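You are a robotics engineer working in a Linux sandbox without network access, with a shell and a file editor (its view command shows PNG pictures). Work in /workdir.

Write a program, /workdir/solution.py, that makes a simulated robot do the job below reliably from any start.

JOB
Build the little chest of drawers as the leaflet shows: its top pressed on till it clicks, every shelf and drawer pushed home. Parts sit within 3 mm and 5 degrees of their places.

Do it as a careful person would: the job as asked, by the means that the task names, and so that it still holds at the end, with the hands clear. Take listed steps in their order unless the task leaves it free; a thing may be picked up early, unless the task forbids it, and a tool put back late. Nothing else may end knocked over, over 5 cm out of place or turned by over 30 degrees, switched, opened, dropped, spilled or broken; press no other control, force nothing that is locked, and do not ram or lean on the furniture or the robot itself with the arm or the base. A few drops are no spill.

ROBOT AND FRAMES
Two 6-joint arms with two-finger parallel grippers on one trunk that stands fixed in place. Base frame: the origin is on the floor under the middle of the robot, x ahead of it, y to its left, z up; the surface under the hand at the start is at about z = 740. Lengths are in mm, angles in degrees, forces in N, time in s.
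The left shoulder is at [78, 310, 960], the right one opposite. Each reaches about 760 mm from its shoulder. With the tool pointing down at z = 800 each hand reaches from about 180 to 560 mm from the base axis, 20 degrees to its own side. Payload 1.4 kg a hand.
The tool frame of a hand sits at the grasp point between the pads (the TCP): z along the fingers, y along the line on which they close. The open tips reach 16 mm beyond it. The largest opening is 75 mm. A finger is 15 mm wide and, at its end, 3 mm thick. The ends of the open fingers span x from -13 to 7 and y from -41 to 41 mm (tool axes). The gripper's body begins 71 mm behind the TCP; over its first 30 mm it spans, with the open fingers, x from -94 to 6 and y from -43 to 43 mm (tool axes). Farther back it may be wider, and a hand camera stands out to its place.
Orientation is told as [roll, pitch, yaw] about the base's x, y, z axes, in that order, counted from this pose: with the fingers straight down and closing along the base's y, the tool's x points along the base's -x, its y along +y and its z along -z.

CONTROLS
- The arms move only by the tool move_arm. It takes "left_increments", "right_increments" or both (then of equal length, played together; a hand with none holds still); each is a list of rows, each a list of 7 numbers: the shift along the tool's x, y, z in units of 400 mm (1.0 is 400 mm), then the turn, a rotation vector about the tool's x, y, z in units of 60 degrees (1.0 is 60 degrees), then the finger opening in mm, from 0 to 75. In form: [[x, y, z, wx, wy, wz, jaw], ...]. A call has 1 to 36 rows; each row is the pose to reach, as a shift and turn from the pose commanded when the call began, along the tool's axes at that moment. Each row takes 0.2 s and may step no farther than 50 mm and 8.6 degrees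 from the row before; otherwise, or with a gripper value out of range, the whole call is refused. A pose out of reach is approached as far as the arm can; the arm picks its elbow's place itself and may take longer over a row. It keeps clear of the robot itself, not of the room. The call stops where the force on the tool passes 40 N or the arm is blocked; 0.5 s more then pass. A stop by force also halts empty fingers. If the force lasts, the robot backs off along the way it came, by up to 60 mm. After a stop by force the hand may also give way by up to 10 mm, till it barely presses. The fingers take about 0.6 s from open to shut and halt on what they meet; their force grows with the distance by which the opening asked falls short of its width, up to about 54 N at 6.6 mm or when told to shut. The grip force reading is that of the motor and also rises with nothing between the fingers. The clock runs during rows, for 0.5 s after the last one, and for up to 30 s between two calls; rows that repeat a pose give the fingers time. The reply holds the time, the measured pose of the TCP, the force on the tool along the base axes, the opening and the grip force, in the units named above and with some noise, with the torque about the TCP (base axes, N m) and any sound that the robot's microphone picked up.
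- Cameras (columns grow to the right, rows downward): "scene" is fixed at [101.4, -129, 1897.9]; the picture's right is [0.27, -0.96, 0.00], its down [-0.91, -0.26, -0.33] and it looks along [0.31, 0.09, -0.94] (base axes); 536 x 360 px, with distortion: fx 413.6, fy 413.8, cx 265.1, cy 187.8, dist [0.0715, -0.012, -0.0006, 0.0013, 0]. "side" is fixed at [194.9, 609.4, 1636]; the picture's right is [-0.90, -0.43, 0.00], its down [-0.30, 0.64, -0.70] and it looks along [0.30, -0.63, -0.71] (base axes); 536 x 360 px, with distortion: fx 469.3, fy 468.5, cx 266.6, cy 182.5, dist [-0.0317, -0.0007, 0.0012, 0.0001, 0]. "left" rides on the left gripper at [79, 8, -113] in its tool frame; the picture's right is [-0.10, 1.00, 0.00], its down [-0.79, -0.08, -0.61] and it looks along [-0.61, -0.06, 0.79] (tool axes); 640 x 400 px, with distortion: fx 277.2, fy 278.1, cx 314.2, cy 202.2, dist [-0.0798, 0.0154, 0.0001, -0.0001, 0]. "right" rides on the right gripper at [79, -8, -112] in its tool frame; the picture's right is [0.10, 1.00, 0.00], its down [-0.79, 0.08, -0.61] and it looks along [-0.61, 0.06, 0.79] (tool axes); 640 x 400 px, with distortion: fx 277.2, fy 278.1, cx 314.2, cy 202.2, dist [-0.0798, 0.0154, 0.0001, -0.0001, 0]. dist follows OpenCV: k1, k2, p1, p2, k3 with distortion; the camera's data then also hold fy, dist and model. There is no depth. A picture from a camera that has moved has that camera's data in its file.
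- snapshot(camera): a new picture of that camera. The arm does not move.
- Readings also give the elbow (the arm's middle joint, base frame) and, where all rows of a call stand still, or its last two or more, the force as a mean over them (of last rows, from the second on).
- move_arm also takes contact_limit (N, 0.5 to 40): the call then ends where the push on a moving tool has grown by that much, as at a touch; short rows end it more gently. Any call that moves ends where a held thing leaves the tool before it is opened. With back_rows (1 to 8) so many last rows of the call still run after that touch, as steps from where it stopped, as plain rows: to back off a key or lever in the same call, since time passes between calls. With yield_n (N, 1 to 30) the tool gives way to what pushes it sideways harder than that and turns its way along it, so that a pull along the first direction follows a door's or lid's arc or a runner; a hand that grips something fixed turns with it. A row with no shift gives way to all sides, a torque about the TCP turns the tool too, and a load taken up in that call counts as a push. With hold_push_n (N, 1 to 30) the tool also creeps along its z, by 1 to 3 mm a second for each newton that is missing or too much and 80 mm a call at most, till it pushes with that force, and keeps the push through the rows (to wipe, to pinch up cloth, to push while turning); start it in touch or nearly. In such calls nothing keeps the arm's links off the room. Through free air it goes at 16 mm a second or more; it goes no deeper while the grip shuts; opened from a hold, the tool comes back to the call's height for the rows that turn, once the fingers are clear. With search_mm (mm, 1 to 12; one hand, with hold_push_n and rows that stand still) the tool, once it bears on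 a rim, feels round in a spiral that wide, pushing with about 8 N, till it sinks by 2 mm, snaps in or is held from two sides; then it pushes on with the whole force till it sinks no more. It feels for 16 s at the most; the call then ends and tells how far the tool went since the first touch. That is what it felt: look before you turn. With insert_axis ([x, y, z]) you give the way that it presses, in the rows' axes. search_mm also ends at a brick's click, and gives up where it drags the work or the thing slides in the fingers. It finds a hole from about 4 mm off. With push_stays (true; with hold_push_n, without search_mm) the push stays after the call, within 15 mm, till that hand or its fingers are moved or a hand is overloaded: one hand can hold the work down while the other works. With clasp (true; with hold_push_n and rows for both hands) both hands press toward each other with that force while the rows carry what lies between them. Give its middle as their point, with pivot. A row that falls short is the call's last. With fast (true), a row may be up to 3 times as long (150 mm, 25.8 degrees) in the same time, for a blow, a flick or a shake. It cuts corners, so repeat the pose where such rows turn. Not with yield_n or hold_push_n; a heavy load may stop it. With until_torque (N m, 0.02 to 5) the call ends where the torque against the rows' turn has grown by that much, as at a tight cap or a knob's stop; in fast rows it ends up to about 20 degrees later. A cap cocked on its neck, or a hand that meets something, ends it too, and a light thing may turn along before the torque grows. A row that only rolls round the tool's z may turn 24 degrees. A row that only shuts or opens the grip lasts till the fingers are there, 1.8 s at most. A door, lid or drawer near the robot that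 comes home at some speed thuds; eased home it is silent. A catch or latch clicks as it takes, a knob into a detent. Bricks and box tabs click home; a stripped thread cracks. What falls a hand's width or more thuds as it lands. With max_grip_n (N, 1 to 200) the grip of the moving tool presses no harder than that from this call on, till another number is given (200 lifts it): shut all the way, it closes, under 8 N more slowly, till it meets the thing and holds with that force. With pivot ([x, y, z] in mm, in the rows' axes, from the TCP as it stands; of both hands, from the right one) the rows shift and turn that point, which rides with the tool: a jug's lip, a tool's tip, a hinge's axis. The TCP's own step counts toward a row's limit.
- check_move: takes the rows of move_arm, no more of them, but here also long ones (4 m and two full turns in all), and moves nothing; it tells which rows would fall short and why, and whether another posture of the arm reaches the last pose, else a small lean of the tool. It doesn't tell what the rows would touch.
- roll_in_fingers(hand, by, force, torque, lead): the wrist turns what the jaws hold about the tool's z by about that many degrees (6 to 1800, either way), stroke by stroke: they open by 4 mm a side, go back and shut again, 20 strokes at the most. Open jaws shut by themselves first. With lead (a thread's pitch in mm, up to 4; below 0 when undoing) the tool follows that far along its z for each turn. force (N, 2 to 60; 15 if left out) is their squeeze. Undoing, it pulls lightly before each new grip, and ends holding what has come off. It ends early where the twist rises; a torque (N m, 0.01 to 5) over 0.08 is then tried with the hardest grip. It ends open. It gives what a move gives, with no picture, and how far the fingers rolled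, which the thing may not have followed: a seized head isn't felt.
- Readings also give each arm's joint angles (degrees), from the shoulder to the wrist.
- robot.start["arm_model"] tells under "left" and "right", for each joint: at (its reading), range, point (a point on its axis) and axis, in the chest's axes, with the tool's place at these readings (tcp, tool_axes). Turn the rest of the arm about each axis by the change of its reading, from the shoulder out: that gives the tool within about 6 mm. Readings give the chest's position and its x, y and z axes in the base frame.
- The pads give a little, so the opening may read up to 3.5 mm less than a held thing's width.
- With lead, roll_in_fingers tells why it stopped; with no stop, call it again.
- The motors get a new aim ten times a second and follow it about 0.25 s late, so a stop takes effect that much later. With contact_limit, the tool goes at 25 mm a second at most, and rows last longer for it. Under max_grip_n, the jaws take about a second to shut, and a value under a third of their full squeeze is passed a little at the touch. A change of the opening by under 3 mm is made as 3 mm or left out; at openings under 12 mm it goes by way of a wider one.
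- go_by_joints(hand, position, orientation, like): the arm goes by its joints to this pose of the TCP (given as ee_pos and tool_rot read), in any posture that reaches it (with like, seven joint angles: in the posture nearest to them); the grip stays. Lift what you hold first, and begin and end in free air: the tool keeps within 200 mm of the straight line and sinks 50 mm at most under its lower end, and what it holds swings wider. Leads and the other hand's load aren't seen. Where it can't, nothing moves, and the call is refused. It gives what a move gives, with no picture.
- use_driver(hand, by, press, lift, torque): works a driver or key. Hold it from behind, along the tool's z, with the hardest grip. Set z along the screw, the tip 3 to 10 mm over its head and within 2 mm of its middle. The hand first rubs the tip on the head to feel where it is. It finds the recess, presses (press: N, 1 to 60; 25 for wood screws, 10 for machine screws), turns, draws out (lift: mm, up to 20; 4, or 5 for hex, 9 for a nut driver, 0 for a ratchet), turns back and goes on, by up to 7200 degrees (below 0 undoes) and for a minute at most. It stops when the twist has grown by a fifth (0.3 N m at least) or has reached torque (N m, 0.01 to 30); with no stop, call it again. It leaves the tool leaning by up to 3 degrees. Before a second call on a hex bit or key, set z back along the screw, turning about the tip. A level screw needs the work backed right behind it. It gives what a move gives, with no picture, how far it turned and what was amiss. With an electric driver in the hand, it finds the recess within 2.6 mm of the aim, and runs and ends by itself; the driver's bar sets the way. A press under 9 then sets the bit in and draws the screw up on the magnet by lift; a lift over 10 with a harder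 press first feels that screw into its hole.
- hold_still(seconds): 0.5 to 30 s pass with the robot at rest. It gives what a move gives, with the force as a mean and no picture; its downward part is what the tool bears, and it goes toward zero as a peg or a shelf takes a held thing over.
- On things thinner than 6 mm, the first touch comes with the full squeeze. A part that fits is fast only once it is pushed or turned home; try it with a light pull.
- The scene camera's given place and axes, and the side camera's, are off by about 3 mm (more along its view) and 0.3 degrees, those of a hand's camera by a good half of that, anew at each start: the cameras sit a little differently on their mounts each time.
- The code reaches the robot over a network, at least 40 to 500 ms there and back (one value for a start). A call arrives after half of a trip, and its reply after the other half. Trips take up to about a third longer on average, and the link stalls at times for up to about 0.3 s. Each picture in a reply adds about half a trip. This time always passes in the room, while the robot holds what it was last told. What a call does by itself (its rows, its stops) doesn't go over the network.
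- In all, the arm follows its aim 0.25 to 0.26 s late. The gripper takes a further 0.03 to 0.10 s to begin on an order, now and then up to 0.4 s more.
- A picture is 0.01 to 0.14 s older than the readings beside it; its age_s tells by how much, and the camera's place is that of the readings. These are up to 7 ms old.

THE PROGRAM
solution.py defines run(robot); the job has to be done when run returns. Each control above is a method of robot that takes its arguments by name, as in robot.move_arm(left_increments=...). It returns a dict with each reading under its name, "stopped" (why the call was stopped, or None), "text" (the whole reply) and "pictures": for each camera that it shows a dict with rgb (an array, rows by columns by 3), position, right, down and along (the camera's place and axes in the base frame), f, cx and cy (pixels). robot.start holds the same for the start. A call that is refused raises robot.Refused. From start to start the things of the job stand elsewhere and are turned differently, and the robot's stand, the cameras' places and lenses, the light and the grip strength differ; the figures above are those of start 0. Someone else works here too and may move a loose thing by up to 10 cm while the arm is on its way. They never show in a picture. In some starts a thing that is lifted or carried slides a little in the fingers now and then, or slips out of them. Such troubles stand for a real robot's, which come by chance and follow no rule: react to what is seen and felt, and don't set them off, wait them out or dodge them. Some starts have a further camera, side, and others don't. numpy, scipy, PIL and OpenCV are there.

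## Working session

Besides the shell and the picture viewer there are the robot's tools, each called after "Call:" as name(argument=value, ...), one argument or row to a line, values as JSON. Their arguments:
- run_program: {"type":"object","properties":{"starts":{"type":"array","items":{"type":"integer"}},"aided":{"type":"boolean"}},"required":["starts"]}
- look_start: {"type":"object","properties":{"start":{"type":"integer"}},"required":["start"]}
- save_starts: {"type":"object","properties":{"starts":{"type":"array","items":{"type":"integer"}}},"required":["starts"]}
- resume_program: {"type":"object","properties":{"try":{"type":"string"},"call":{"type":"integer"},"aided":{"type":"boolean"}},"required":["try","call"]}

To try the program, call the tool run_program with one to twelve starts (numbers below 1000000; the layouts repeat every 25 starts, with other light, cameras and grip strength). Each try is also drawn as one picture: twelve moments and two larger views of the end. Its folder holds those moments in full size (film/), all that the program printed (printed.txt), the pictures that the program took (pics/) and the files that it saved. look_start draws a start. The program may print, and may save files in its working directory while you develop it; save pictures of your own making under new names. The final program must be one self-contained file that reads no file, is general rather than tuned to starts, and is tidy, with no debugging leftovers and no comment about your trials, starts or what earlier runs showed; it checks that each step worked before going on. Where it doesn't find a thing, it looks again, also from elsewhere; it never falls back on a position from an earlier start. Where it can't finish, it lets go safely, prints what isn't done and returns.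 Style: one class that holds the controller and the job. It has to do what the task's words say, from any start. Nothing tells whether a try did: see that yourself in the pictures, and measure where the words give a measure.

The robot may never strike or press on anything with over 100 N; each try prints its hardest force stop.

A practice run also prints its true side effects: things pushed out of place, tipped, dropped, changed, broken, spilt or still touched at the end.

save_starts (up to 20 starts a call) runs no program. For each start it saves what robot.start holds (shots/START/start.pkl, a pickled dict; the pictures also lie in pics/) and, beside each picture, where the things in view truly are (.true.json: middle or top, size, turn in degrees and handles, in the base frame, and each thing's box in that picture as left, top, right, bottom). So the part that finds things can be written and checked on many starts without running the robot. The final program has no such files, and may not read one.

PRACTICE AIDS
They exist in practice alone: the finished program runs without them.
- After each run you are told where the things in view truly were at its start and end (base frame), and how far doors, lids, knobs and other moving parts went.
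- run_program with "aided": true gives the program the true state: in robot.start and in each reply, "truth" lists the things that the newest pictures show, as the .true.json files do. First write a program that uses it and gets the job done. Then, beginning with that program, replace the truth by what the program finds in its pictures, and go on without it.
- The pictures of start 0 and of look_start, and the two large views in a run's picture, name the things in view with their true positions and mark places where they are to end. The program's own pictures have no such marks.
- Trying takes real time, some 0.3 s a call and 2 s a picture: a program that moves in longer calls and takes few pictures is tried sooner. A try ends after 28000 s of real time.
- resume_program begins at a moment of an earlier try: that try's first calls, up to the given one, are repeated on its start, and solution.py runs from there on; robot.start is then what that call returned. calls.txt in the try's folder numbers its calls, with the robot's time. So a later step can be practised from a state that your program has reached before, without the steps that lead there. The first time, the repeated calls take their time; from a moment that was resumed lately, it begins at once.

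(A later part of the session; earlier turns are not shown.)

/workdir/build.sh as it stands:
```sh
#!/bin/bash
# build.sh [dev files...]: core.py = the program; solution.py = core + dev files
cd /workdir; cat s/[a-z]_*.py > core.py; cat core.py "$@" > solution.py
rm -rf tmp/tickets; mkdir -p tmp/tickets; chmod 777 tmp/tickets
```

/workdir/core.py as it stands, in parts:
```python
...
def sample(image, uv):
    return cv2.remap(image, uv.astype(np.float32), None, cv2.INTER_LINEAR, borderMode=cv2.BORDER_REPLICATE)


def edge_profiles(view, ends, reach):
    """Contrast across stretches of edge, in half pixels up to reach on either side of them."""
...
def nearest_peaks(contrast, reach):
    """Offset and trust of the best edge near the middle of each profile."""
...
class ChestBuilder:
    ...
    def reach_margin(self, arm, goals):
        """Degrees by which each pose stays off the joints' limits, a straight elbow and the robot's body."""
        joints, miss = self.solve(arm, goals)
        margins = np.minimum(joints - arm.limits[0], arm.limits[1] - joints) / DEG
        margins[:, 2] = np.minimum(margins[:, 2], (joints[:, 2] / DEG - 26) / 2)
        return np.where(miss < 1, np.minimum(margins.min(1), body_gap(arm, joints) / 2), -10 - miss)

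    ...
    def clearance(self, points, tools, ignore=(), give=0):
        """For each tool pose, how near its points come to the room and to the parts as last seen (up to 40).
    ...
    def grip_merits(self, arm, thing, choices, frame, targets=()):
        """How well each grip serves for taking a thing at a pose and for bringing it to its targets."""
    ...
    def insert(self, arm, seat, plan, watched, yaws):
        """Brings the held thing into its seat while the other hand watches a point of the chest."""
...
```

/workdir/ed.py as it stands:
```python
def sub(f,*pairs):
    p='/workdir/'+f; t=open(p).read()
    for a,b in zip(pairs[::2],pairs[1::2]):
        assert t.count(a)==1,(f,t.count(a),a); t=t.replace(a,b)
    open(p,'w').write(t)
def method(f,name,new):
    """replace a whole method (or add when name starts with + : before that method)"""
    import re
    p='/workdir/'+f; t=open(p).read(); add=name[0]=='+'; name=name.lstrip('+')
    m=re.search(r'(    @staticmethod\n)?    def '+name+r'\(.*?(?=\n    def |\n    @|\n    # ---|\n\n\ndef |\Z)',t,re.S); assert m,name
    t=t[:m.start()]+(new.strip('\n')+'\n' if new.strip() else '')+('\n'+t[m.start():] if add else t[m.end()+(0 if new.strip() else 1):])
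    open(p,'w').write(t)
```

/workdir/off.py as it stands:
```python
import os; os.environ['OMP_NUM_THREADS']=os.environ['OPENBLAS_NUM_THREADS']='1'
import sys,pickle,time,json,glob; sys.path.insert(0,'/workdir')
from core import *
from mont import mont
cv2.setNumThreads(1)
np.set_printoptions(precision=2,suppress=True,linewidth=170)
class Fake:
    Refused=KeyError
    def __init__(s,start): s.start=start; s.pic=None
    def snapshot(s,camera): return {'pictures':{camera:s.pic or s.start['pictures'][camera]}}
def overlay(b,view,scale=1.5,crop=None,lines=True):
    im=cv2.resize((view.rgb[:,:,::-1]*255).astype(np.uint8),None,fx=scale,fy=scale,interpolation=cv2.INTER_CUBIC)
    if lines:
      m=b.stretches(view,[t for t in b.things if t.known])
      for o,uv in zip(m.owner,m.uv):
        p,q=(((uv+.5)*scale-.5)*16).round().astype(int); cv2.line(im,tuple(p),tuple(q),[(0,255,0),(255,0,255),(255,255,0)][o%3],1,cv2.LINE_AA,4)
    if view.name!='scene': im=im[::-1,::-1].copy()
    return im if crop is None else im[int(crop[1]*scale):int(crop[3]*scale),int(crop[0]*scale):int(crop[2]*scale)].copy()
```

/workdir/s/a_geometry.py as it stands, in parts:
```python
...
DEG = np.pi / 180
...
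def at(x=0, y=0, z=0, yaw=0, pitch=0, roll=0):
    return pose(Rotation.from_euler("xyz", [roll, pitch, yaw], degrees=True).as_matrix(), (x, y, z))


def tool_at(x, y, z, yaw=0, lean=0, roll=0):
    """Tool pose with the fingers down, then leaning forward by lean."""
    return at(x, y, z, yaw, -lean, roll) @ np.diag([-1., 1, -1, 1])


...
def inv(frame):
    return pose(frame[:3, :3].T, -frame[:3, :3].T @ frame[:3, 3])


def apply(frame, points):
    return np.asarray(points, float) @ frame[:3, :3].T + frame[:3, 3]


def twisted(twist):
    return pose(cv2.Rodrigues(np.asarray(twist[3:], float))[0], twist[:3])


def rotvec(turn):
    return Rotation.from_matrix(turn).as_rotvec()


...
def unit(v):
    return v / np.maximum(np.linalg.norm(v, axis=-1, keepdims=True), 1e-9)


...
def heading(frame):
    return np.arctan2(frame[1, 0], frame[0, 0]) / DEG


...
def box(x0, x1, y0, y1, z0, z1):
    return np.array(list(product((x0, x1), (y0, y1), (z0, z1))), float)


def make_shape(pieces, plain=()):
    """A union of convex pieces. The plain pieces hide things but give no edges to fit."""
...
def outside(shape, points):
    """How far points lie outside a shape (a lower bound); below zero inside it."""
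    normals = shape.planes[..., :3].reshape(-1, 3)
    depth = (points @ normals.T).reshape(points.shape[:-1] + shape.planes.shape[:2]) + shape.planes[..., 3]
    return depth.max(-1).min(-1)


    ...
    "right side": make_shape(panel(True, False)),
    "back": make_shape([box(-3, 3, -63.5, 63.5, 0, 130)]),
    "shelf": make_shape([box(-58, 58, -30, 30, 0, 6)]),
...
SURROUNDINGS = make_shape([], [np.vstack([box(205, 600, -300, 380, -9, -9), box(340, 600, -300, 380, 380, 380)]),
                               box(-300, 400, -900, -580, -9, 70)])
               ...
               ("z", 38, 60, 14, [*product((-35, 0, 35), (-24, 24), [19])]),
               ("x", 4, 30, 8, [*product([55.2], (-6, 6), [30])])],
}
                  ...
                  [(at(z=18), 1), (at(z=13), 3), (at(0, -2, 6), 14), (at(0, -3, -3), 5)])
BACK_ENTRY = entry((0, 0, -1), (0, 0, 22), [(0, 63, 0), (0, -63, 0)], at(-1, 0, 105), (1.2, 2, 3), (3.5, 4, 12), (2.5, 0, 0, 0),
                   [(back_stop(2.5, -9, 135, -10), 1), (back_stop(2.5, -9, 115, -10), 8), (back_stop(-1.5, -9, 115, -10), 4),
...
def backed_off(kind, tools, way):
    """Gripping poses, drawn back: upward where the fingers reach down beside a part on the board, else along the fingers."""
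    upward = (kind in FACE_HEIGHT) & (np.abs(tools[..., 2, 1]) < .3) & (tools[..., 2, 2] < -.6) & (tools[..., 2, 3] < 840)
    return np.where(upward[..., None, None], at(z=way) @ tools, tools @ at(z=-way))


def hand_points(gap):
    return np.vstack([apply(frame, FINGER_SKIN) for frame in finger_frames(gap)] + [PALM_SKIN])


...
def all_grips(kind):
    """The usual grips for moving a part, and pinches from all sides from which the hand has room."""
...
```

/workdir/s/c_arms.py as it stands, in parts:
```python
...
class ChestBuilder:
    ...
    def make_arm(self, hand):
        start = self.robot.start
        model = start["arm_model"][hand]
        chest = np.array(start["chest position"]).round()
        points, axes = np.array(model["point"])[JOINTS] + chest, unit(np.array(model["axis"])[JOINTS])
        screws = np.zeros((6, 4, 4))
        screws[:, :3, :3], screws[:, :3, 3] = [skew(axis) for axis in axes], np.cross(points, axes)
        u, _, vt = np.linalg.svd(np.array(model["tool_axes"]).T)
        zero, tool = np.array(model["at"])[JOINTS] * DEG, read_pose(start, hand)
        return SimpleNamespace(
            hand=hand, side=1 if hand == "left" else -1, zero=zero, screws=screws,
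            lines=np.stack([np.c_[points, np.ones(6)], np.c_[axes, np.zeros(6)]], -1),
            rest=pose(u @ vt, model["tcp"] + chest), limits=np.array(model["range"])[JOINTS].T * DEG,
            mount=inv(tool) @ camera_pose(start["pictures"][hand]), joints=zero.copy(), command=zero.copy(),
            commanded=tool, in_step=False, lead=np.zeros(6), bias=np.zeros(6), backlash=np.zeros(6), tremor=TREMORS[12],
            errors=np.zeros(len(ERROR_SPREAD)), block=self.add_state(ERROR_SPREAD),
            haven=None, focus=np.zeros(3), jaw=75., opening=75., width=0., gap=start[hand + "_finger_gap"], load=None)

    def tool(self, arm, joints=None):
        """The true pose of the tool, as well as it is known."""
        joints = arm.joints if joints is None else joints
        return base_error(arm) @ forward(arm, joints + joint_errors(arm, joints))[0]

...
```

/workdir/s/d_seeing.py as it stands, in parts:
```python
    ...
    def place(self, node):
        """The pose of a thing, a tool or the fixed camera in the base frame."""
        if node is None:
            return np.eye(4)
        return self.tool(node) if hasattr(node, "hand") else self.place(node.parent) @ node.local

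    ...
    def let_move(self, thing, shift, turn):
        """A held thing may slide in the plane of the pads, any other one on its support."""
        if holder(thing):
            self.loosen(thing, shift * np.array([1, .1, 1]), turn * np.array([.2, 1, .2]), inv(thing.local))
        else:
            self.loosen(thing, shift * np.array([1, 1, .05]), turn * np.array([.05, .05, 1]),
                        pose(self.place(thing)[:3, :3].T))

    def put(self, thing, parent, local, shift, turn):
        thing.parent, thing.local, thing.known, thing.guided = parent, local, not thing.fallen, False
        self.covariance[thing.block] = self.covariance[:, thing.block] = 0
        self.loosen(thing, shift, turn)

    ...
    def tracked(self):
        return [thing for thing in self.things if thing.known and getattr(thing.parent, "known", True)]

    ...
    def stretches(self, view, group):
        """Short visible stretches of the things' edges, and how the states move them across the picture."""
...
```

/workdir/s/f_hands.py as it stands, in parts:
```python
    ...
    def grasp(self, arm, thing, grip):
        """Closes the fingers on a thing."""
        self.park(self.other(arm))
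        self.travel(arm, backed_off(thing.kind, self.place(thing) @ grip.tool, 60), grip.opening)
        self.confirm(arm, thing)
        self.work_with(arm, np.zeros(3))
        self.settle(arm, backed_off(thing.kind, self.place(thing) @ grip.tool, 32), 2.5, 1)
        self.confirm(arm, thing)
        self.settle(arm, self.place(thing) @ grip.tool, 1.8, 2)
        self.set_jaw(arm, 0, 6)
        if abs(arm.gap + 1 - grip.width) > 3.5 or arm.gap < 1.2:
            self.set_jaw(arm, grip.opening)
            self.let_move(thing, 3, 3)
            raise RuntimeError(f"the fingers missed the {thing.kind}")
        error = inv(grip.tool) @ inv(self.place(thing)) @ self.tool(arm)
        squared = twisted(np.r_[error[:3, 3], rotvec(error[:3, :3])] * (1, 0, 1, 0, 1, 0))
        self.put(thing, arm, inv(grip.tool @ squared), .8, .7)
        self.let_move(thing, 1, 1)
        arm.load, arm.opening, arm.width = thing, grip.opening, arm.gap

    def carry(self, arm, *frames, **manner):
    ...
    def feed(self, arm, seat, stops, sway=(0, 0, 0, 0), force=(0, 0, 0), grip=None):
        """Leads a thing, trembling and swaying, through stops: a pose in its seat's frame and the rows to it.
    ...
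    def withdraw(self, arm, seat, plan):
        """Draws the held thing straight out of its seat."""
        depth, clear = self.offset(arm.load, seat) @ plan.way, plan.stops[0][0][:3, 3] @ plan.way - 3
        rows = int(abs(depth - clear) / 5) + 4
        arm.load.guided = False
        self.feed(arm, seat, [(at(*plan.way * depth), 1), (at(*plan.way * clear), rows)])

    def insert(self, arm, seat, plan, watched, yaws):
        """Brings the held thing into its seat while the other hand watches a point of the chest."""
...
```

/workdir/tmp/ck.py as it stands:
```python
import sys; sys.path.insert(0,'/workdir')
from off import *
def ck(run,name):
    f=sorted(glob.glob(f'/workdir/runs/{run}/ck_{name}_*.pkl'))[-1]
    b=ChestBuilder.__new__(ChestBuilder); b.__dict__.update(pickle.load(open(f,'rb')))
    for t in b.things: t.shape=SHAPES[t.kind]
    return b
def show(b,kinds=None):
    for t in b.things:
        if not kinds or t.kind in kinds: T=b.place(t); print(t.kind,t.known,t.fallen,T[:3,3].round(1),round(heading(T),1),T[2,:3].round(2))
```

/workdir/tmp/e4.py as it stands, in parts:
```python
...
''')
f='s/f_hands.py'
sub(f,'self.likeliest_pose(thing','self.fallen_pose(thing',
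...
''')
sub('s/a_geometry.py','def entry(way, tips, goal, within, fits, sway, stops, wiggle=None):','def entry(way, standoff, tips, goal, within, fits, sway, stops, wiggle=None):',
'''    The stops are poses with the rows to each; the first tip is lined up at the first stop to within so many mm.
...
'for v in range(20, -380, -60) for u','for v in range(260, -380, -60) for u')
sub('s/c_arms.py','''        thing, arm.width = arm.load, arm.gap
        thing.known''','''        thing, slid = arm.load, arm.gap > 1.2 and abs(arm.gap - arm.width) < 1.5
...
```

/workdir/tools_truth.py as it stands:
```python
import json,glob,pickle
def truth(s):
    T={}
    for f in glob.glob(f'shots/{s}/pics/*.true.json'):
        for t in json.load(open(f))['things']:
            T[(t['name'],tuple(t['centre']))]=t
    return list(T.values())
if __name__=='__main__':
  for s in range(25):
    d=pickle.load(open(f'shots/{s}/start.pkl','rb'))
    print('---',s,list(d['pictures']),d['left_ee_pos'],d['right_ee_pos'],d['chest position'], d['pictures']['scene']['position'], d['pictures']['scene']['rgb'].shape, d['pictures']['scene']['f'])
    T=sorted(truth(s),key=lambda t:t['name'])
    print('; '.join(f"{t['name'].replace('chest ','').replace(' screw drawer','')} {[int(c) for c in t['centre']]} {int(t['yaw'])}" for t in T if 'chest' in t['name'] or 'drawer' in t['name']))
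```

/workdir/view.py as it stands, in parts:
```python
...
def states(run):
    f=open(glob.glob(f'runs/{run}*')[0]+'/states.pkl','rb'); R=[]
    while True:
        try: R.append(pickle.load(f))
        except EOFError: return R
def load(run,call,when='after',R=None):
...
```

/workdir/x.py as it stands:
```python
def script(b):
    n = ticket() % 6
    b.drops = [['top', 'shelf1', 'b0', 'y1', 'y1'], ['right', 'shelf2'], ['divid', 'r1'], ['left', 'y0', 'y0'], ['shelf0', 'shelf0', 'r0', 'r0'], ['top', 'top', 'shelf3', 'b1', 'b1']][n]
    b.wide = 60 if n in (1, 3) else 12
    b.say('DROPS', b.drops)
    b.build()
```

```bash
cd /workdir && cat tmp/ih.py; cat > tmp/ih2.py <<'E'
import sys; sys.path.insert(0,'/workdir')
from view import *
# out-of-plane in-hand pose per kind: first look, last look of each hold
import collections
res=collections.defaultdict(list)
for d in sorted(glob.glob('runs/02[3-9]_start*')):
    run=os.path.basename(d); cur=None
    for s in states(run):
        st=pickle.loads(s['after'])
        for t in st['things']:
            if hasattr(t.parent,'hand') and t.parent.load is t and t.known:
                ax=t.local[1,:3]; k=np.abs(ax).argmax(); n=t.local[:3,k]*np.sign(ax[k])
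                res[t.kind[-4:],t.parent.hand,s['cam']==t.parent.hand].append((n[0]/DEG,n[2]/DEG,t.support*100 if t.shown>20 else np.nan))
for k,v in sorted(res.items()):
    v=np.array(v); print(k,len(v),'mean',np.nanmean(v,0),'sd',np.nanstd(v,0))
E
python tmp/ih2.py; python tmp/ih.py 025_start1027 239 285
```

```text
# ih.py RUN from to : in-hand pose of the held thing (tool in the thing's frame), out-of-plane parts
import sys; sys.path.insert(0,'/workdir')
from view import *
for s in states(sys.argv[1]):
    if int(sys.argv[2])<=s['call']<=int(sys.argv[3]):
        d=pickle.loads(s['after'])
        for t in d['things']:
            if holder(t):
                T=inv(t.local); k=np.abs(T[:3,1]).argmax()
                print(s['call'],s['cam'][0],t.kind,t.parent.hand[0],T[:3,3].round(1),'y-axis deg',(np.degrees(T[:3,1])).round(1)[np.arange(3)!=k],'%d/%d'%(t.shown,100*t.support))
('awer', 'left', False) 196 mean [ 0.19  0.2  60.01] sd [0.23 0.34 4.49]
('awer', 'left', True) 199 mean [ 0.14  0.16 57.53] sd [0.25 0.33 7.42]
('awer', 'right', True) 32 mean [ 0.14  0.14 61.43] sd [0.28 0.29 5.87]
('back', 'left', False) 34 mean [ 0.25  0.11 60.47] sd [ 0.68  0.64 10.82]
('back', 'left', True) 7 mean [ 0.03  0.38 58.61] sd [0.1  0.12 6.68]
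('back', 'right', False) 253 mean [ 0.01  1.11 79.76] sd [ 0.28  0.74 13.34]
('back', 'right', True) 236 mean [ 0.01  1.13 42.81] sd [ 0.27  0.75 15.33]
('helf', 'left', False) 158 mean [ 0.14  0.02 64.84] sd [0.38 0.61 6.81]
('helf', 'left', True) 163 mean [ 0.12 -0.02 61.25] sd [0.36 0.56 9.8 ]
('ider', 'left', False) 101 mean [-0.35  0.2  57.06] sd [ 0.81  0.7  11.19]
('ider', 'left', True) 93 mean [-0.32  0.22 66.89] sd [0.86 0.77 9.33]
('ider', 'right', False) 11 mean [ 0.25  0.6  57.89] sd [0.32 0.22 8.96]
('ider', 'right', True) 4 mean [-0.01 -0.24 28.4 ] sd [ 0.29  0.59 12.71]
('side', 'left', False) 199 mean [-0.27  0.29 55.74] sd [ 0.39  0.67 14.06]
('side', 'left', True) 198 mean [-0.3   0.27 68.64] sd [ 0.43  0.62 10.75]
('side', 'right', False) 12 mean [-0.1  -0.12 48.43] sd [0.34 0.35 6.35]
('side', 'right', True) 7 mean [-0.03 -0.24 37.69] sd [ 0.33  0.2  15.47]
('top', 'left', True) 17 mean [-0.    0.01 64.37] sd [0.06 0.13 8.95]
('top', 'right', False) 42 mean [-0.05 -0.1  67.02] sd [0.11 0.24 2.94]
('top', 'right', True) 43 mean [-0.06 -0.1  58.72] sd [ 0.12  0.21 10.44]
239 l back r [  0.1 -35.1 120.9] y-axis deg [ 0.1 -0.1] 64/69
242 r back r [  0.3 -35.  120.9] y-axis deg [ 0.1 -0.1] 56/73
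244 l back r [  0.3 -34.4 121.3] y-axis deg [ 0.1 -0.1] 39/53
246 r back r [  0.3 -34.3 121.4] y-axis deg [ 0.1 -0.1] 56/70
247 l back r [  0.3 -34.1 121.6] y-axis deg [ 0.1 -0.1] 46/54
250 r back r [  0.3 -34.  121.6] y-axis deg [ 0.1 -0.1] 56/68
251 l back r [  0.3 -34.1 121.7] y-axis deg [ 0.1 -0.1] 46/54
254 r back r [  0.3 -34.1 121.7] y-axis deg [ 0.1 -0.1] 56/68
255 l back r [  0.3 -34.  121.5] y-axis deg [ 0.1 -0.1] 47/55
258 r back r [  0.3 -34.  121.5] y-axis deg [ 0.1 -0.1] 56/71
259 l back r [  0.3 -34.2 121.6] y-axis deg [ 0.1 -0.1] 46/55
262 r back r [  0.3 -34.2 121.6] y-axis deg [ 0.1 -0.1] 56/69
263 l back r [  0.3 -34.1 121.5] y-axis deg [ 0.1 -0.1] 46/54
266 r back r [  0.3 -34.2 121.6] y-axis deg [ 0.1 -0.1] 52/71
267 l back r [  0.2 -34.7 121.3] y-axis deg [-0.2  0.8] 41/62
270 r back r [  0.2 -34.7 121.3] y-axis deg [-0.2  0.8] 56/30
271 l back r [  0.1 -34.4 121.3] y-axis deg [-0.6  1.2] 47/80
273 r back r [  0.1 -34.4 121.2] y-axis deg [-0.5  1.2] 56/20
274 l back r [  0.  -34.5 121.3] y-axis deg [-0.7  1.3] 46/83
277 r back r [  0.  -34.5 121.3] y-axis deg [-0.7  1.3] 51/25
278 l back r [ -0.  -34.8 121.7] y-axis deg [-0.9  1.2] 41/76
281 r back r [ -0.  -34.8 121.7] y-axis deg [-0.9  1.2] 56/25
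282 l back r [ -0.1 -34.5 121.3] y-axis deg [-1.1  1.3] 46/89
285 r back r [ -0.1 -34.4 121.3] y-axis deg [-1.1  1.3] 56/26
```

```bash
cd /workdir && python view.py 025_start1027 2 2.4 150,40,490,330 263 282 262 281 >/dev/null; cat tmp/tv.py | head -20; python tmp/tv.py 025_start1027 262 282 back
```

```text
# tv.py RUN from to kind : truth vs belief of the nearest true thing
import sys; sys.path.insert(0,'/workdir')
from view import *
R=states(sys.argv[1]); kind=sys.argv[4]
for s in R:
    if s['truth'] and int(sys.argv[2])<=s['call']<=int(sys.argv[3]):
        out=[]
        for w in ('before','after'):
            if not s[w]: continue
            b=ChestBuilder.__new__(ChestBuilder); b.__dict__.update(pickle.loads(s[w]))
            for t in b.things: t.shape=SHAPES[t.kind]
            ts=[t for t in b.things if t.kind.startswith(kind) or (t.colour or '').startswith(kind)]; t=([t for t in ts if holder(t)] or ts)[int(sys.argv[5]) if len(sys.argv)>5 else 0]
            T=b.place(t); c=apply(T,(t.shape.low+t.shape.high)/2); out.append('%s %d t%d'%(c.round().astype(int),heading(T),np.degrees(np.arccos(abs(T[2,2])))))
        X=[x for x in s['truth'] if t.kind.split()[-1] in x['name'] and 'chest of' not in x['name']]
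        x=min(X,key=lambda x:np.linalg.norm(c-x['centre']),default=None)
        print(s['call'],s['cam'][0],' -> '.join(out),'%d/%d'%(t.shown,100*t.support),'| true',x and '%s %d t%d'%(np.array(x['centre'],int),wrap(x['yaw']+90),x['tilt']))
262 r [ 580 -155  985] -47 t9 -> [ 581 -156  985] -47 t9 56/69 | true [ 572 -165  985] -49 t10
263 l [ 581 -156  985] -47 t9 -> [ 580 -156  985] -47 t9 46/54 | true [ 572 -165  985] -49 t10
266 r [ 576 -156  947] -48 t0 -> [ 576 -156  947] -48 t0 52/71 | true [ 567 -164  947] -48 t1
267 l [ 576 -156  947] -48 t0 -> [ 577 -157  948] -48 t1 41/62 | true [ 567 -164  947] -48 t1
270 r [ 580 -158  984] -48 t10 -> [ 580 -158  984] -48 t10 56/30 | true [ 570 -165  984] -48 t10
271 l [ 580 -158  984] -48 t10 -> [ 580 -158  984] -48 t10 47/80 | true [ 570 -165  984] -48 t10
273 r [ 580 -157  984] -48 t9 -> [ 580 -156  984] -47 t9 56/20 | true [ 570 -163  984] -48 t9
274 l [ 580 -156  984] -47 t9 -> [ 580 -156  984] -48 t9 46/83 | true [ 570 -163  984] -48 t9
277 r [ 577 -159  947] -48 t0 -> [ 578 -159  947] -48 t0 51/25 | true [ 567 -165  947] -48 t1
278 l [ 578 -159  947] -48 t0 -> [ 578 -159  946] -48 t0 41/76 | true [ 567 -165  947] -48 t1
281 r [ 581 -156  984] -48 t9 -> [ 581 -156  984] -48 t9 56/25 | true [ 571 -162  985] -48 t9
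282 l [ 581 -156  984] -48 t9 -> [ 581 -156  984] -48 t9 46/89 | true [ 571 -162  985] -48 t9
```

View /workdir/tmp/a.png

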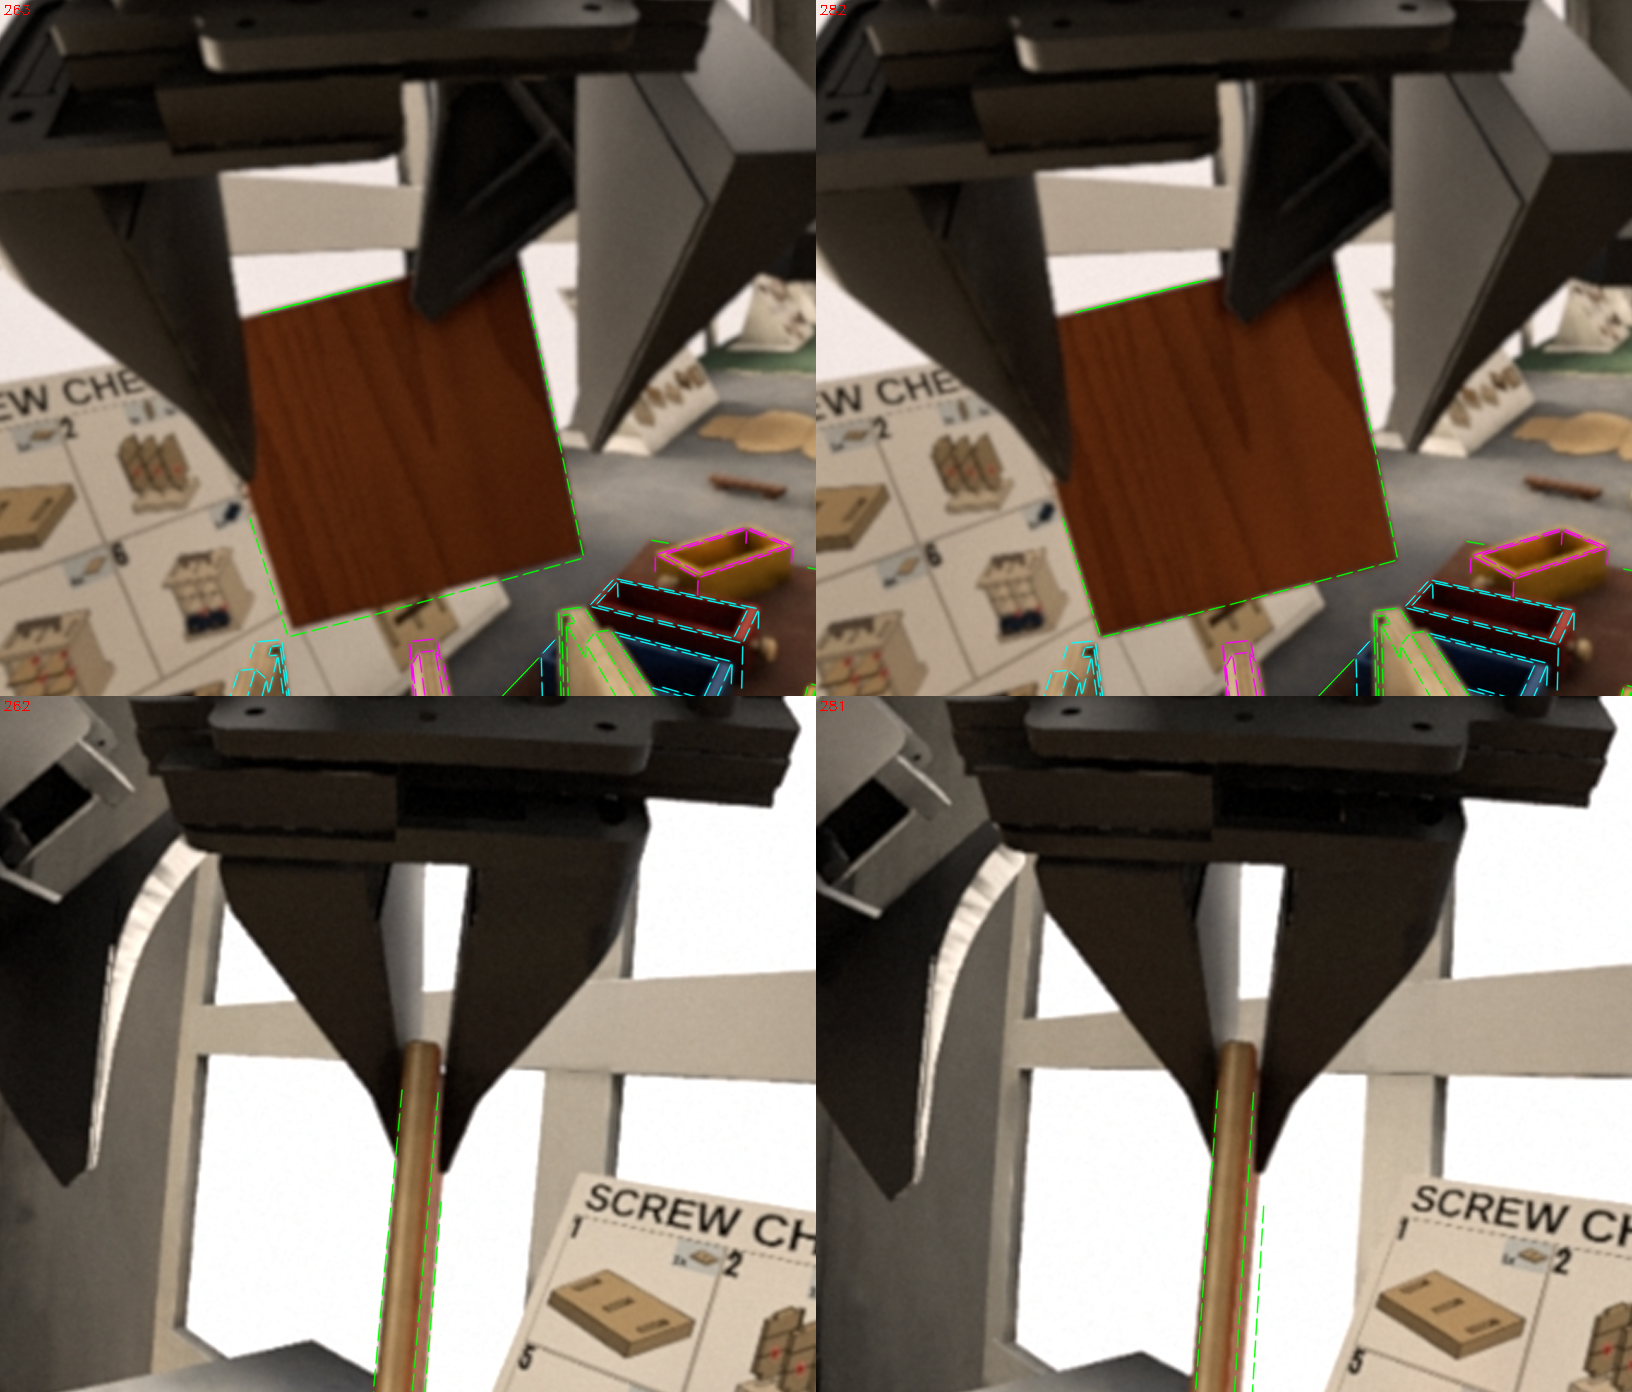

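```bash
cd /workdir && grep -h "TRIAL B" runs/02[135]_start*/log.txt | grep -v "^\[[3-9]" | cut -c1-90 | head -5; for d in runs/02[1345]_start*; do echo ${d##*/} $(grep -m1 "TRIAL B" $d/log.txt | cut -d']' -f3-4) $(grep -m1 "FEDON back" $d/log.txt); done | grep '\['; cat > tmp/bias.py <<'E'
import sys; sys.path.insert(0,'/workdir')
from view import *
def job(d):
    run=os.path.basename(d); R=states(run); out=[]; per={}
    for s in [s for s in R if s['cam']!='scene'][3:200:6]:
        try: b,v,_=load(run,s['call'],'after',R)
        except Exception: continue
        g=b.tracked(); m=b.stretches(v,g)
        if len(m.uv)<50: continue
        off,tr=nearest_peaks(edge_profiles(v,m.uv,2),2)
        n=unit(m.uv[:,1]-m.uv[:,0])@[[0,1],[-1,0]]; c=m.uv.mean(1)
        a,bb=(sample(v.channels,(c+k*n)[None])[0,:,0] for k in (-2.5,2.5))
        sg=np.tanh((bb-a)/(bb+a+.05)*4)
        for o,t,x,k,hi in zip(off,tr,sg,m.owner,np.maximum(a,bb)):
            if t>.6 and abs(x)>.6 and abs(o)<1.6: out.append((o*np.sign(x),hi)); per.setdefault(g[k].kind[-4:],[]).append(o*np.sign(x))
    out=np.array(out)
    return run+' all %.2f sat %.2f (%d) '%(out[:,0].mean(),out[out[:,1]>.9,0].mean(),(out[:,1]>.9).sum())+' '.join('%s %.2f'%(k,np.mean(v)) for k,v in sorted(per.items()))
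from multiprocessing import Pool
with Pool(2) as p:
    for o in p.map(job,sorted(glob.glob('runs/02[35]_start*'))): print(o)
E
python tmp/bias.py 2>&1 | grep -v -i warn; python -c "
from tools_truth import truth
print({t['name']:t['size'] for t in truth(0)})"
```

```text
[186] TRIAL B 0 1 10 [0.0, 0.0, 0.0] [2.4, -0.1, 2.9] [0.0, -0.3, -0.3]
[221] TRIAL B 0 1 11 [0.0, 0.0, 0.0] [2.0, 0.2, 1.3] [0.2, 0.0, -0.1]
[209] TRIAL B 0 1 22 [0.0, 0.0, 0.0] [2.2, 2.2, 3.0] [0.4, -0.3, -0.4]
[204] TRIAL B 0 1 11 [0.0, 0.0, 0.0] [2.5, 2.9, 3.7] [0.7, -0.4, -0.4]
[187] TRIAL B 0 1 7 [0.0, 0.0, 0.0] [2.9, 1.9, 2.6] [0.8, -0.6, 0.0]
021_start26 [2.4, -0.1, 2.9] [0.0, -0.3, -0.3 [189] FEDON back True [2.0, -1.1, 24.6]
021_start27 [2.0, 0.2, 1.3] [0.2, 0.0, -0.1 [224] FEDON back True [2.0, 0.4, 23.5]
021_start32 [2.2, 2.2, 3.0] [0.4, -0.3, -0.4 [212] FEDON back True [1.6, -0.4, 20.1]
021_start33 [2.2, 0.6, 3.0] [0.5, -0.6, -0.1 [336] FEDON back True [0.9, 0.8, 19.1]
021_start35 [2.5, 2.9, 3.7] [0.7, -0.4, -0.4 [207] FEDON back True [2.7, 0.4, 35.3]
023_start1009 [2.9, 1.9, 2.6] [0.8, -0.6, 0.0 [190] FEDON back True [1.5, 0.6, 24.7]
023_start1011 [2.1, 0.0, 3.1] [0.2, -0.4, -0.0 [180] FEDON back True [1.9, -0.3, 22.8]
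023_start1012 [1.7, 0.6, 0.5] [0.3, -0.5, 0.1 [218] FEDON back True [2.5, 1.1, 20.9]
023_start1013 [2.3, 1.3, 0.8] [-0.0, -0.5, -0.1 [211] FEDON back True [0.7, 0.6, 22.1]
023_start1016 [2.3, -0.7, 2.0] [0.1, -0.5, -0.1 [190] FEDON back True [1.3, 0.6, 23.1]
024_start1021 [2.0, -1.4, 1.8] [0.1, -0.3, -0.2 [282] FEDON back True [-0.1, 0.1, 24.4]
024_start1022 [2.4, 0.1, 1.6] [0.4, -0.4, -0.4 [275] FEDON back True [1.0, -0.9, 18.1]
025_start1024 [1.6, 0.9, 3.2] [0.2, -0.6, -0.2 [276] FEDON back True [0.8, 0.1, 24.4]
025_start1026 [2.0, -1.1, 1.0] [-0.2, -0.4, -0.2 [235] FEDON back True [1.8, -0.7, 20.5]
025_start1027 [4.5, 0.7, 3.8] [0.1, -1.2, -0.3
025_start1028 [2.1, 0.1, 0.9] [0.6, -0.3, 0.0 [193] FEDON back True [1.7, -0.9, 24.4]
  return run+' all %.2f sat %.2f (%d) '%(out[:,0].mean(),out[out[:,1]>.9,0].mean(),(out[:,1]>.9).sum())+' '.join('%s %.2f'%(k,np.mean(v)) for k,v in sorted(per.items()))
  ret = ret.dtype.type(ret / rcount)
023_start1009 all -0.11 sat -0.13 (1543) awer -0.18 back -0.29 helf 0.07 ider -0.15 inth -0.20 oard -0.03 side -0.15 top 0.03
023_start1011 all -0.09 sat -0.01 (303) awer -0.14 back -0.17 helf 0.08 ider -0.12 inth -0.18 oard -0.02 side -0.13 top -0.03
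023_start1012 all -0.15 sat -0.21 (434) awer -0.24 back -0.27 helf 0.03 ider -0.15 inth -0.29 oard -0.05 side -0.12 top -0.04
023_start1013 all -0.06 sat -0.11 (882) awer -0.18 back -0.25 helf 0.14 ider -0.08 inth -0.19 oard 0.06 side -0.13 top 0.04
023_start1014 all -0.14 sat -0.18 (397) awer -0.07 back -0.10 helf 0.12 ider -0.18 inth -0.19 oard 0.29 side -0.22 top -0.09
023_start1016 all -0.06 sat 0.06 (240) awer -0.20 back -0.14 helf 0.14 ider -0.14 inth -0.18 oard 0.01 side -0.04 top 0.06
025_start1024 all -0.17 sat nan (0) awer -0.29 back -0.08 helf -0.01 ider -0.23 inth -0.23 oard 0.01 side -0.14 top -0.10
025_start1026 all -0.12 sat -0.19 (1252) awer -0.15 back -0.43 helf 0.07 ider -0.14 inth -0.23 oard -0.14 side -0.11 top -0.06
025_start1027 all -0.16 sat 0.06 (363) awer -0.20 back 0.03 helf 0.13 ider -0.15 inth -0.28 oard 0.03 side -0.20 top -0.16
025_start1028 all -0.08 sat -0.13 (362) awer -0.11 back -0.14 helf 0.04 ider -0.19 inth -0.18 oard -0.07 side -0.12 top 0.04
025_start1032 all -0.19 sat nan (0) awer -0.24 back -0.64 helf 0.19 ider -0.12 inth -0.33 oard -0.18 side 0.14 top -0.13
025_start1035 all -0.09 sat -0.01 (54) awer -0.17 back -0.40 helf 0.26 ider 0.01 inth -0.13 oard 0.29 side -0.16 top 0.02
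{'chest side': [12.0, 128.0, 163.0], 'chest divider': [12.0, 116.0, 163.0], 'chest back panel': [127.0, 6.0, 130.0], 'chest shelf': [60.0, 116.0, 6.0], 'blue screw drawer': [52.0, 130.0, 38.0], 'yellow screw drawer': [52.0, 130.0, 38.0], 'red screw drawer': [52.0, 130.0, 38.0], 'chest top': [168.0, 140.0, 44.0], 'hinge box': [75.0, 45.0, 16.0]}
```

```bash
cd /workdir && python - <<'E'
from ed import *
sub('s/a_geometry.py','make_shape([box(-3, 3, -63.5, 63.5, 0, 130)])','make_shape([box(-3, 3, -63.1, 63.1, .3, 129.6)])',
 '(1.2, 2, 3), (3.5, 4, 12)','(1.2, 2, 3), (5, 4, 12)')
sub('s/f_hands.py',"""        error = inv(grip.tool) @ inv(self.place(thing)) @ self.tool(arm)
        squared = twisted(np.r_[error[:3, 3], rotvec(error[:3, :3])] * (1, 0, 1, 0, 1, 0))
        self.put(thing, arm, inv(grip.tool @ squared), .8, .7)
        self.let_move(thing, 1, 1)
        arm.load, arm.opening, arm.width = thing, grip.opening, arm.gap
""","""        arm.load, arm.grip, arm.opening, arm.width = thing, grip.tool, grip.opening, arm.gap
        self.square(arm)
""","""        self.feed(arm, seat, [(at(*plan.way * depth), 1), (at(*plan.way * clear), rows)])
""","""        self.feed(arm, seat, [(at(*plan.way * depth), 1), (at(*plan.way * clear), rows)])
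        self.square(arm)
""")
method('s/f_hands.py','+grasp','''
    def square(self, arm):
        """The pads centre what hangs freely between them and turn it square; in their plane it stays as it is."""
        error = inv(arm.grip) @ inv(self.place(arm.load)) @ self.tool(arm)
        squared = twisted(np.r_[error[:3, 3], rotvec(error[:3, :3])] * (1, 0, 1, 0, 1, 0))
        self.put(arm.load, arm, inv(arm.grip @ squared), .6, .4)
        self.let_move(arm.load, 1.1, 1.2)
''')
sub('s/c_arms.py','jaw=75., opening=75., width=0., gap=start[hand + "_finger_gap"], load=None)','jaw=75., gap=start[hand + "_finger_gap"],\n            load=None, grip=None, opening=75., width=0.)')
E
./build.sh; ./lg.sh 025_start1028 0 2000 130 | grep -A22 -m1 "DROP y\|DROP r\|DROP b" | cut -c1-130; grep -E "DROP|TROUBLE|HUNT" runs/025_start1028/log.txt | cut -c1-130
```

```text
[741] DROP r0 [640.5, -479.5, 890.4] [0.1, 0.1, 1.0]
[742] jaw r 63.60 63.60 0.10
[743] TROUBLE slide a red drawer in the drawer slipped
[744] route r 3 [170.0, -460.0, 1010.0] 0.3s
[746] route r 2 [581.3, -394.5, 911.0] 0.2s
[748] look r  1.0 0.05 lost:r0 0.1s
[748] route r 4 [553.0, -472.5, 911.0] 0.4s
[750] look r  0.6 0.14 plint:30/50 top:3/55 left:41/67 lost:r0 0.0s
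[750] HUNT r0 3 [695.0, -479.5, 757.8] 126.19 up [-0.1, -0.1, 10.0] 4s
[750] route r 2 [584.0, -519.9, 896.7] 0.1s
[752] look r  1.3 0.16 plint:28/71 top:23/56 right:2/2 left:40/75 back:12/50 0.1s
[752] grip r r0 w 4 0.40 [55.2, -0.3, 35.7] [-0.0, -0.7, -0.7] at [694.8, -478.3, 738.2] 125.88 up [-0.0, -0.0, 1.0]
[752] route r 2 [662.4, -433.2, 833.3] 0.1s
[754] look r  1.1 0.21 plint:29/70 top:36/86 left:42/74 back:11/45 0.1s
[754] TROUBLE slide a red drawer in the drawer is not where it was
[754] TROUBLE slide a red drawer in no hand can get at the drawer
[754] TROUBLE slide a red drawer in no hand can get at the drawer
[754] TROUBLE slide a red drawer in no hand can get at the drawer
[754] TROUBLE slide a red drawer in no hand can get at the drawer
[754] TROUBLE slide a red drawer in no hand can get at the drawer
[754] TROUBLE slide a red drawer in no hand can get at the drawer
[754] CHECKPOINT s17 real 966 wait 799 cpu 147
[754] route r 2 [170.0, -460.0, 1010.0] 0.2s
[0] DROPS ['shelf0', 'shelf0', 'r0', 'r0']
[236] DROP shelf0 [395.3, 4.7, 805.1] [-0.1, -0.0, 1.0]
[238] TROUBLE slide a wood shelf in the shelf slipped
[247] HUNT shelf0 4 [396.1, 4.0, 761.8] -34.82 up [0.0, 0.3, -10.0] 6s
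[257] DROP shelf0 [409.9, -18.5, 819.3] [0.0, -0.0, 1.0]
[259] TROUBLE slide a wood shelf in the shelf slipped
[268] HUNT shelf0 4 [416.1, -17.7, 758.8] 131.56 up [0.8, 0.4, -10.0] 6s
[272] TROUBLE slide a wood shelf in the shelf is not where it was
[741] DROP r0 [640.5, -479.5, 890.4] [0.1, 0.1, 1.0]
[743] TROUBLE slide a red drawer in the drawer slipped
[750] HUNT r0 3 [695.0, -479.5, 757.8] 126.19 up [-0.1, -0.1, 10.0] 4s
[754] TROUBLE slide a red drawer in the drawer is not where it was
[754] TROUBLE slide a red drawer in no hand can get at the drawer
[754] TROUBLE slide a red drawer in no hand can get at the drawer
[754] TROUBLE slide a red drawer in no hand can get at the drawer
[754] TROUBLE slide a red drawer in no hand can get at the drawer
[754] TROUBLE slide a red drawer in no hand can get at the drawer
[754] TROUBLE slide a red drawer in no hand can get at the drawer
```

```bash
cd /workdir && cat > tmp/q1.py <<'E'
import sys; sys.path.insert(0,'/workdir/tmp')
from ck import *
b=ck('025_start1028','end'); t=b.drawers[4]; print(t.local[:3,3],heading(t.local),t.knob)
G=all_grips('drawer'); T=np.array([g.tool for g in G])
r=b.reach_margin(b.right,t.local@T); m=b.grip_merits(b.right,t,G,t.local)
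r2=b.reach_margin(b.right,backed_off('drawer',t.local@T,45))
for i in np.argsort(-r)[:8]: print(G[i].width,T[i,:3,3],T[i,:3,2],round(r[i],1),round(r2[i],1),round(m[i],1))
E
python tmp/q1.py
```

```text
[ 694.19 -478.54  738.44] -53.97847197690295 1.144045456104891
52 [-45.8    0.    27.55] [ 0.97  0.   -0.26] 26.9 31.9 -94.6
52 [-45.8    0.    13.55] [ 0.97  0.   -0.26] 26.3 31.4 -129.6
52 [-45.2   0.   29. ] [ 0.87  0.   -0.5 ] 21.8 26.8 -28.0
52 [-45.2   0.   15. ] [ 0.87  0.   -0.5 ] 21.6 26.8 -43.7
52 [-5.8   0.   27.55] [ 0.97  0.   -0.26] 21.4 27.6 -93.8
38 [-0.52 22.07 19.  ] [ 0.26  0.97 -0.  ] 19.9 11.3 -82.8
38 [ -1.   -25.73  19.  ] [ 0.5   0.87 -0.  ] 19.7 11.2 -82.3
38 [-35.  22.  19.] [ 0.  1. -0.] 19.7 14.2 -83.2
```

```bash
cd /workdir && cat >> tmp/q1.py <<'E'
print()
for i in np.argsort(-m)[:6]: print(G[i].width,T[i,:3,3],T[i,:3,2],round(r[i],1),round(r2[i],1),round(m[i],1))
print([ (l,round(b.reach_margin(b.right,[t.local@tool_at(-47,0,28,0,l)])[0],1),round(b.clearance(hand_points(72),(t.local@tool_at(-47,0,28,0,l))[None],[t],5)[0],1)) for l in (20,30,40,50,60)])
print(b.board.local[:3,3], apply(inv(b.board.local),t.local[:3,3]))
E
python tmp/q1.py | tail -8
```

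```text
38 [-37.  24.  19.] [ 1.  0. -0.] -0.9 11.3 -1.1
38 [35. 22. 19.] [ 0.  1. -0.] -1.4 9.8 -1.6
38 [-36.73  25.    19.  ] [ 0.87 -0.5   0.  ] -5.8 -25.5 -6.0
52 [34.8  0.  29. ] [ 0.87  0.   -0.5 ] 3.2 14.8 -7.3
52 [-30.   0.  31.] [ 0.64  0.   -0.77] -11.5 -18.4 -11.5
38 [-36.93 -23.48  19.  ] [ 0.97 -0.26 -0.  ] -12.4 5.2 -12.4
[(20, np.float64(-58.3), np.float64(-9.4)), (30, np.float64(-34.3), np.float64(-8.8)), (40, np.float64(5.0), np.float64(-9.8)), (50, np.float64(15.7), np.float64(-10.5)), (60, np.float64(21.9), np.float64(-10.5))]
[ 464.1  -102.44  749.  ] [ 229.96 -376.18  -10.56]
```

```bash
cd /workdir && cat >> tmp/q1.py <<'E'
P=apply(t.local@tool_at(-47,0,28,0,50),hand_points(72))
for x in b.things: print(x.kind,x.colour,round(outside(x.shape,apply(inv(b.place(x)),P)).min()),end='; ')
print(outside(SURROUNDINGS,apply(inv(b.board.local),P)).min())
E
python tmp/q1.py | tail -1
```

```text
board brown 4; plinth wood 94; top wood 98; right side wood 96; divider wood 110; left side wood 115; back None 103; shelf wood 108; shelf wood 110; shelf wood 108; shelf wood 111; drawer blue 108; drawer blue 109; drawer yellow 108; drawer yellow 110; drawer red 10; drawer red 173; -10.522234302883476
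```

```bash
cd /workdir && python - <<'E'
from ed import *
sub('s/a_geometry.py','''               ("x", 4, 30, 8, [*product([55.2], (-6, 6), [30])])],''','''               ("y", 3.5, 28, 8, [*product((-30, 30), (-24.2, 24.2), [30])]),
               ("x", 4, 30, 8, [*product([55.2], (-6, 6), [30])])],''')
E
cp x.py tmp/x_drops.py; printf 'def script(b):\n    b.build()\n' > x.py; ./build.sh; time python tmp/t_plan3.py 3 2>&1 | tail -3 | cut -c1-200; ./build.sh dev.py x.py
```

```text
3 b [ 465 -100] site [ 63 -20] -50 ltF2|rpF0|lrF0|ldF0|llF0|lb0rbF0H|rtF6|lsF2|lsF2|lsF2|lsF2|rd16ldF0|rd9ldF0|rd9ldF0|rd0ldF0|ldF0|rd4ldF0|| routes 99 max 4.9s 57s
real	0m57.579s
user	0m57.438s
sys	0m0.132s
```

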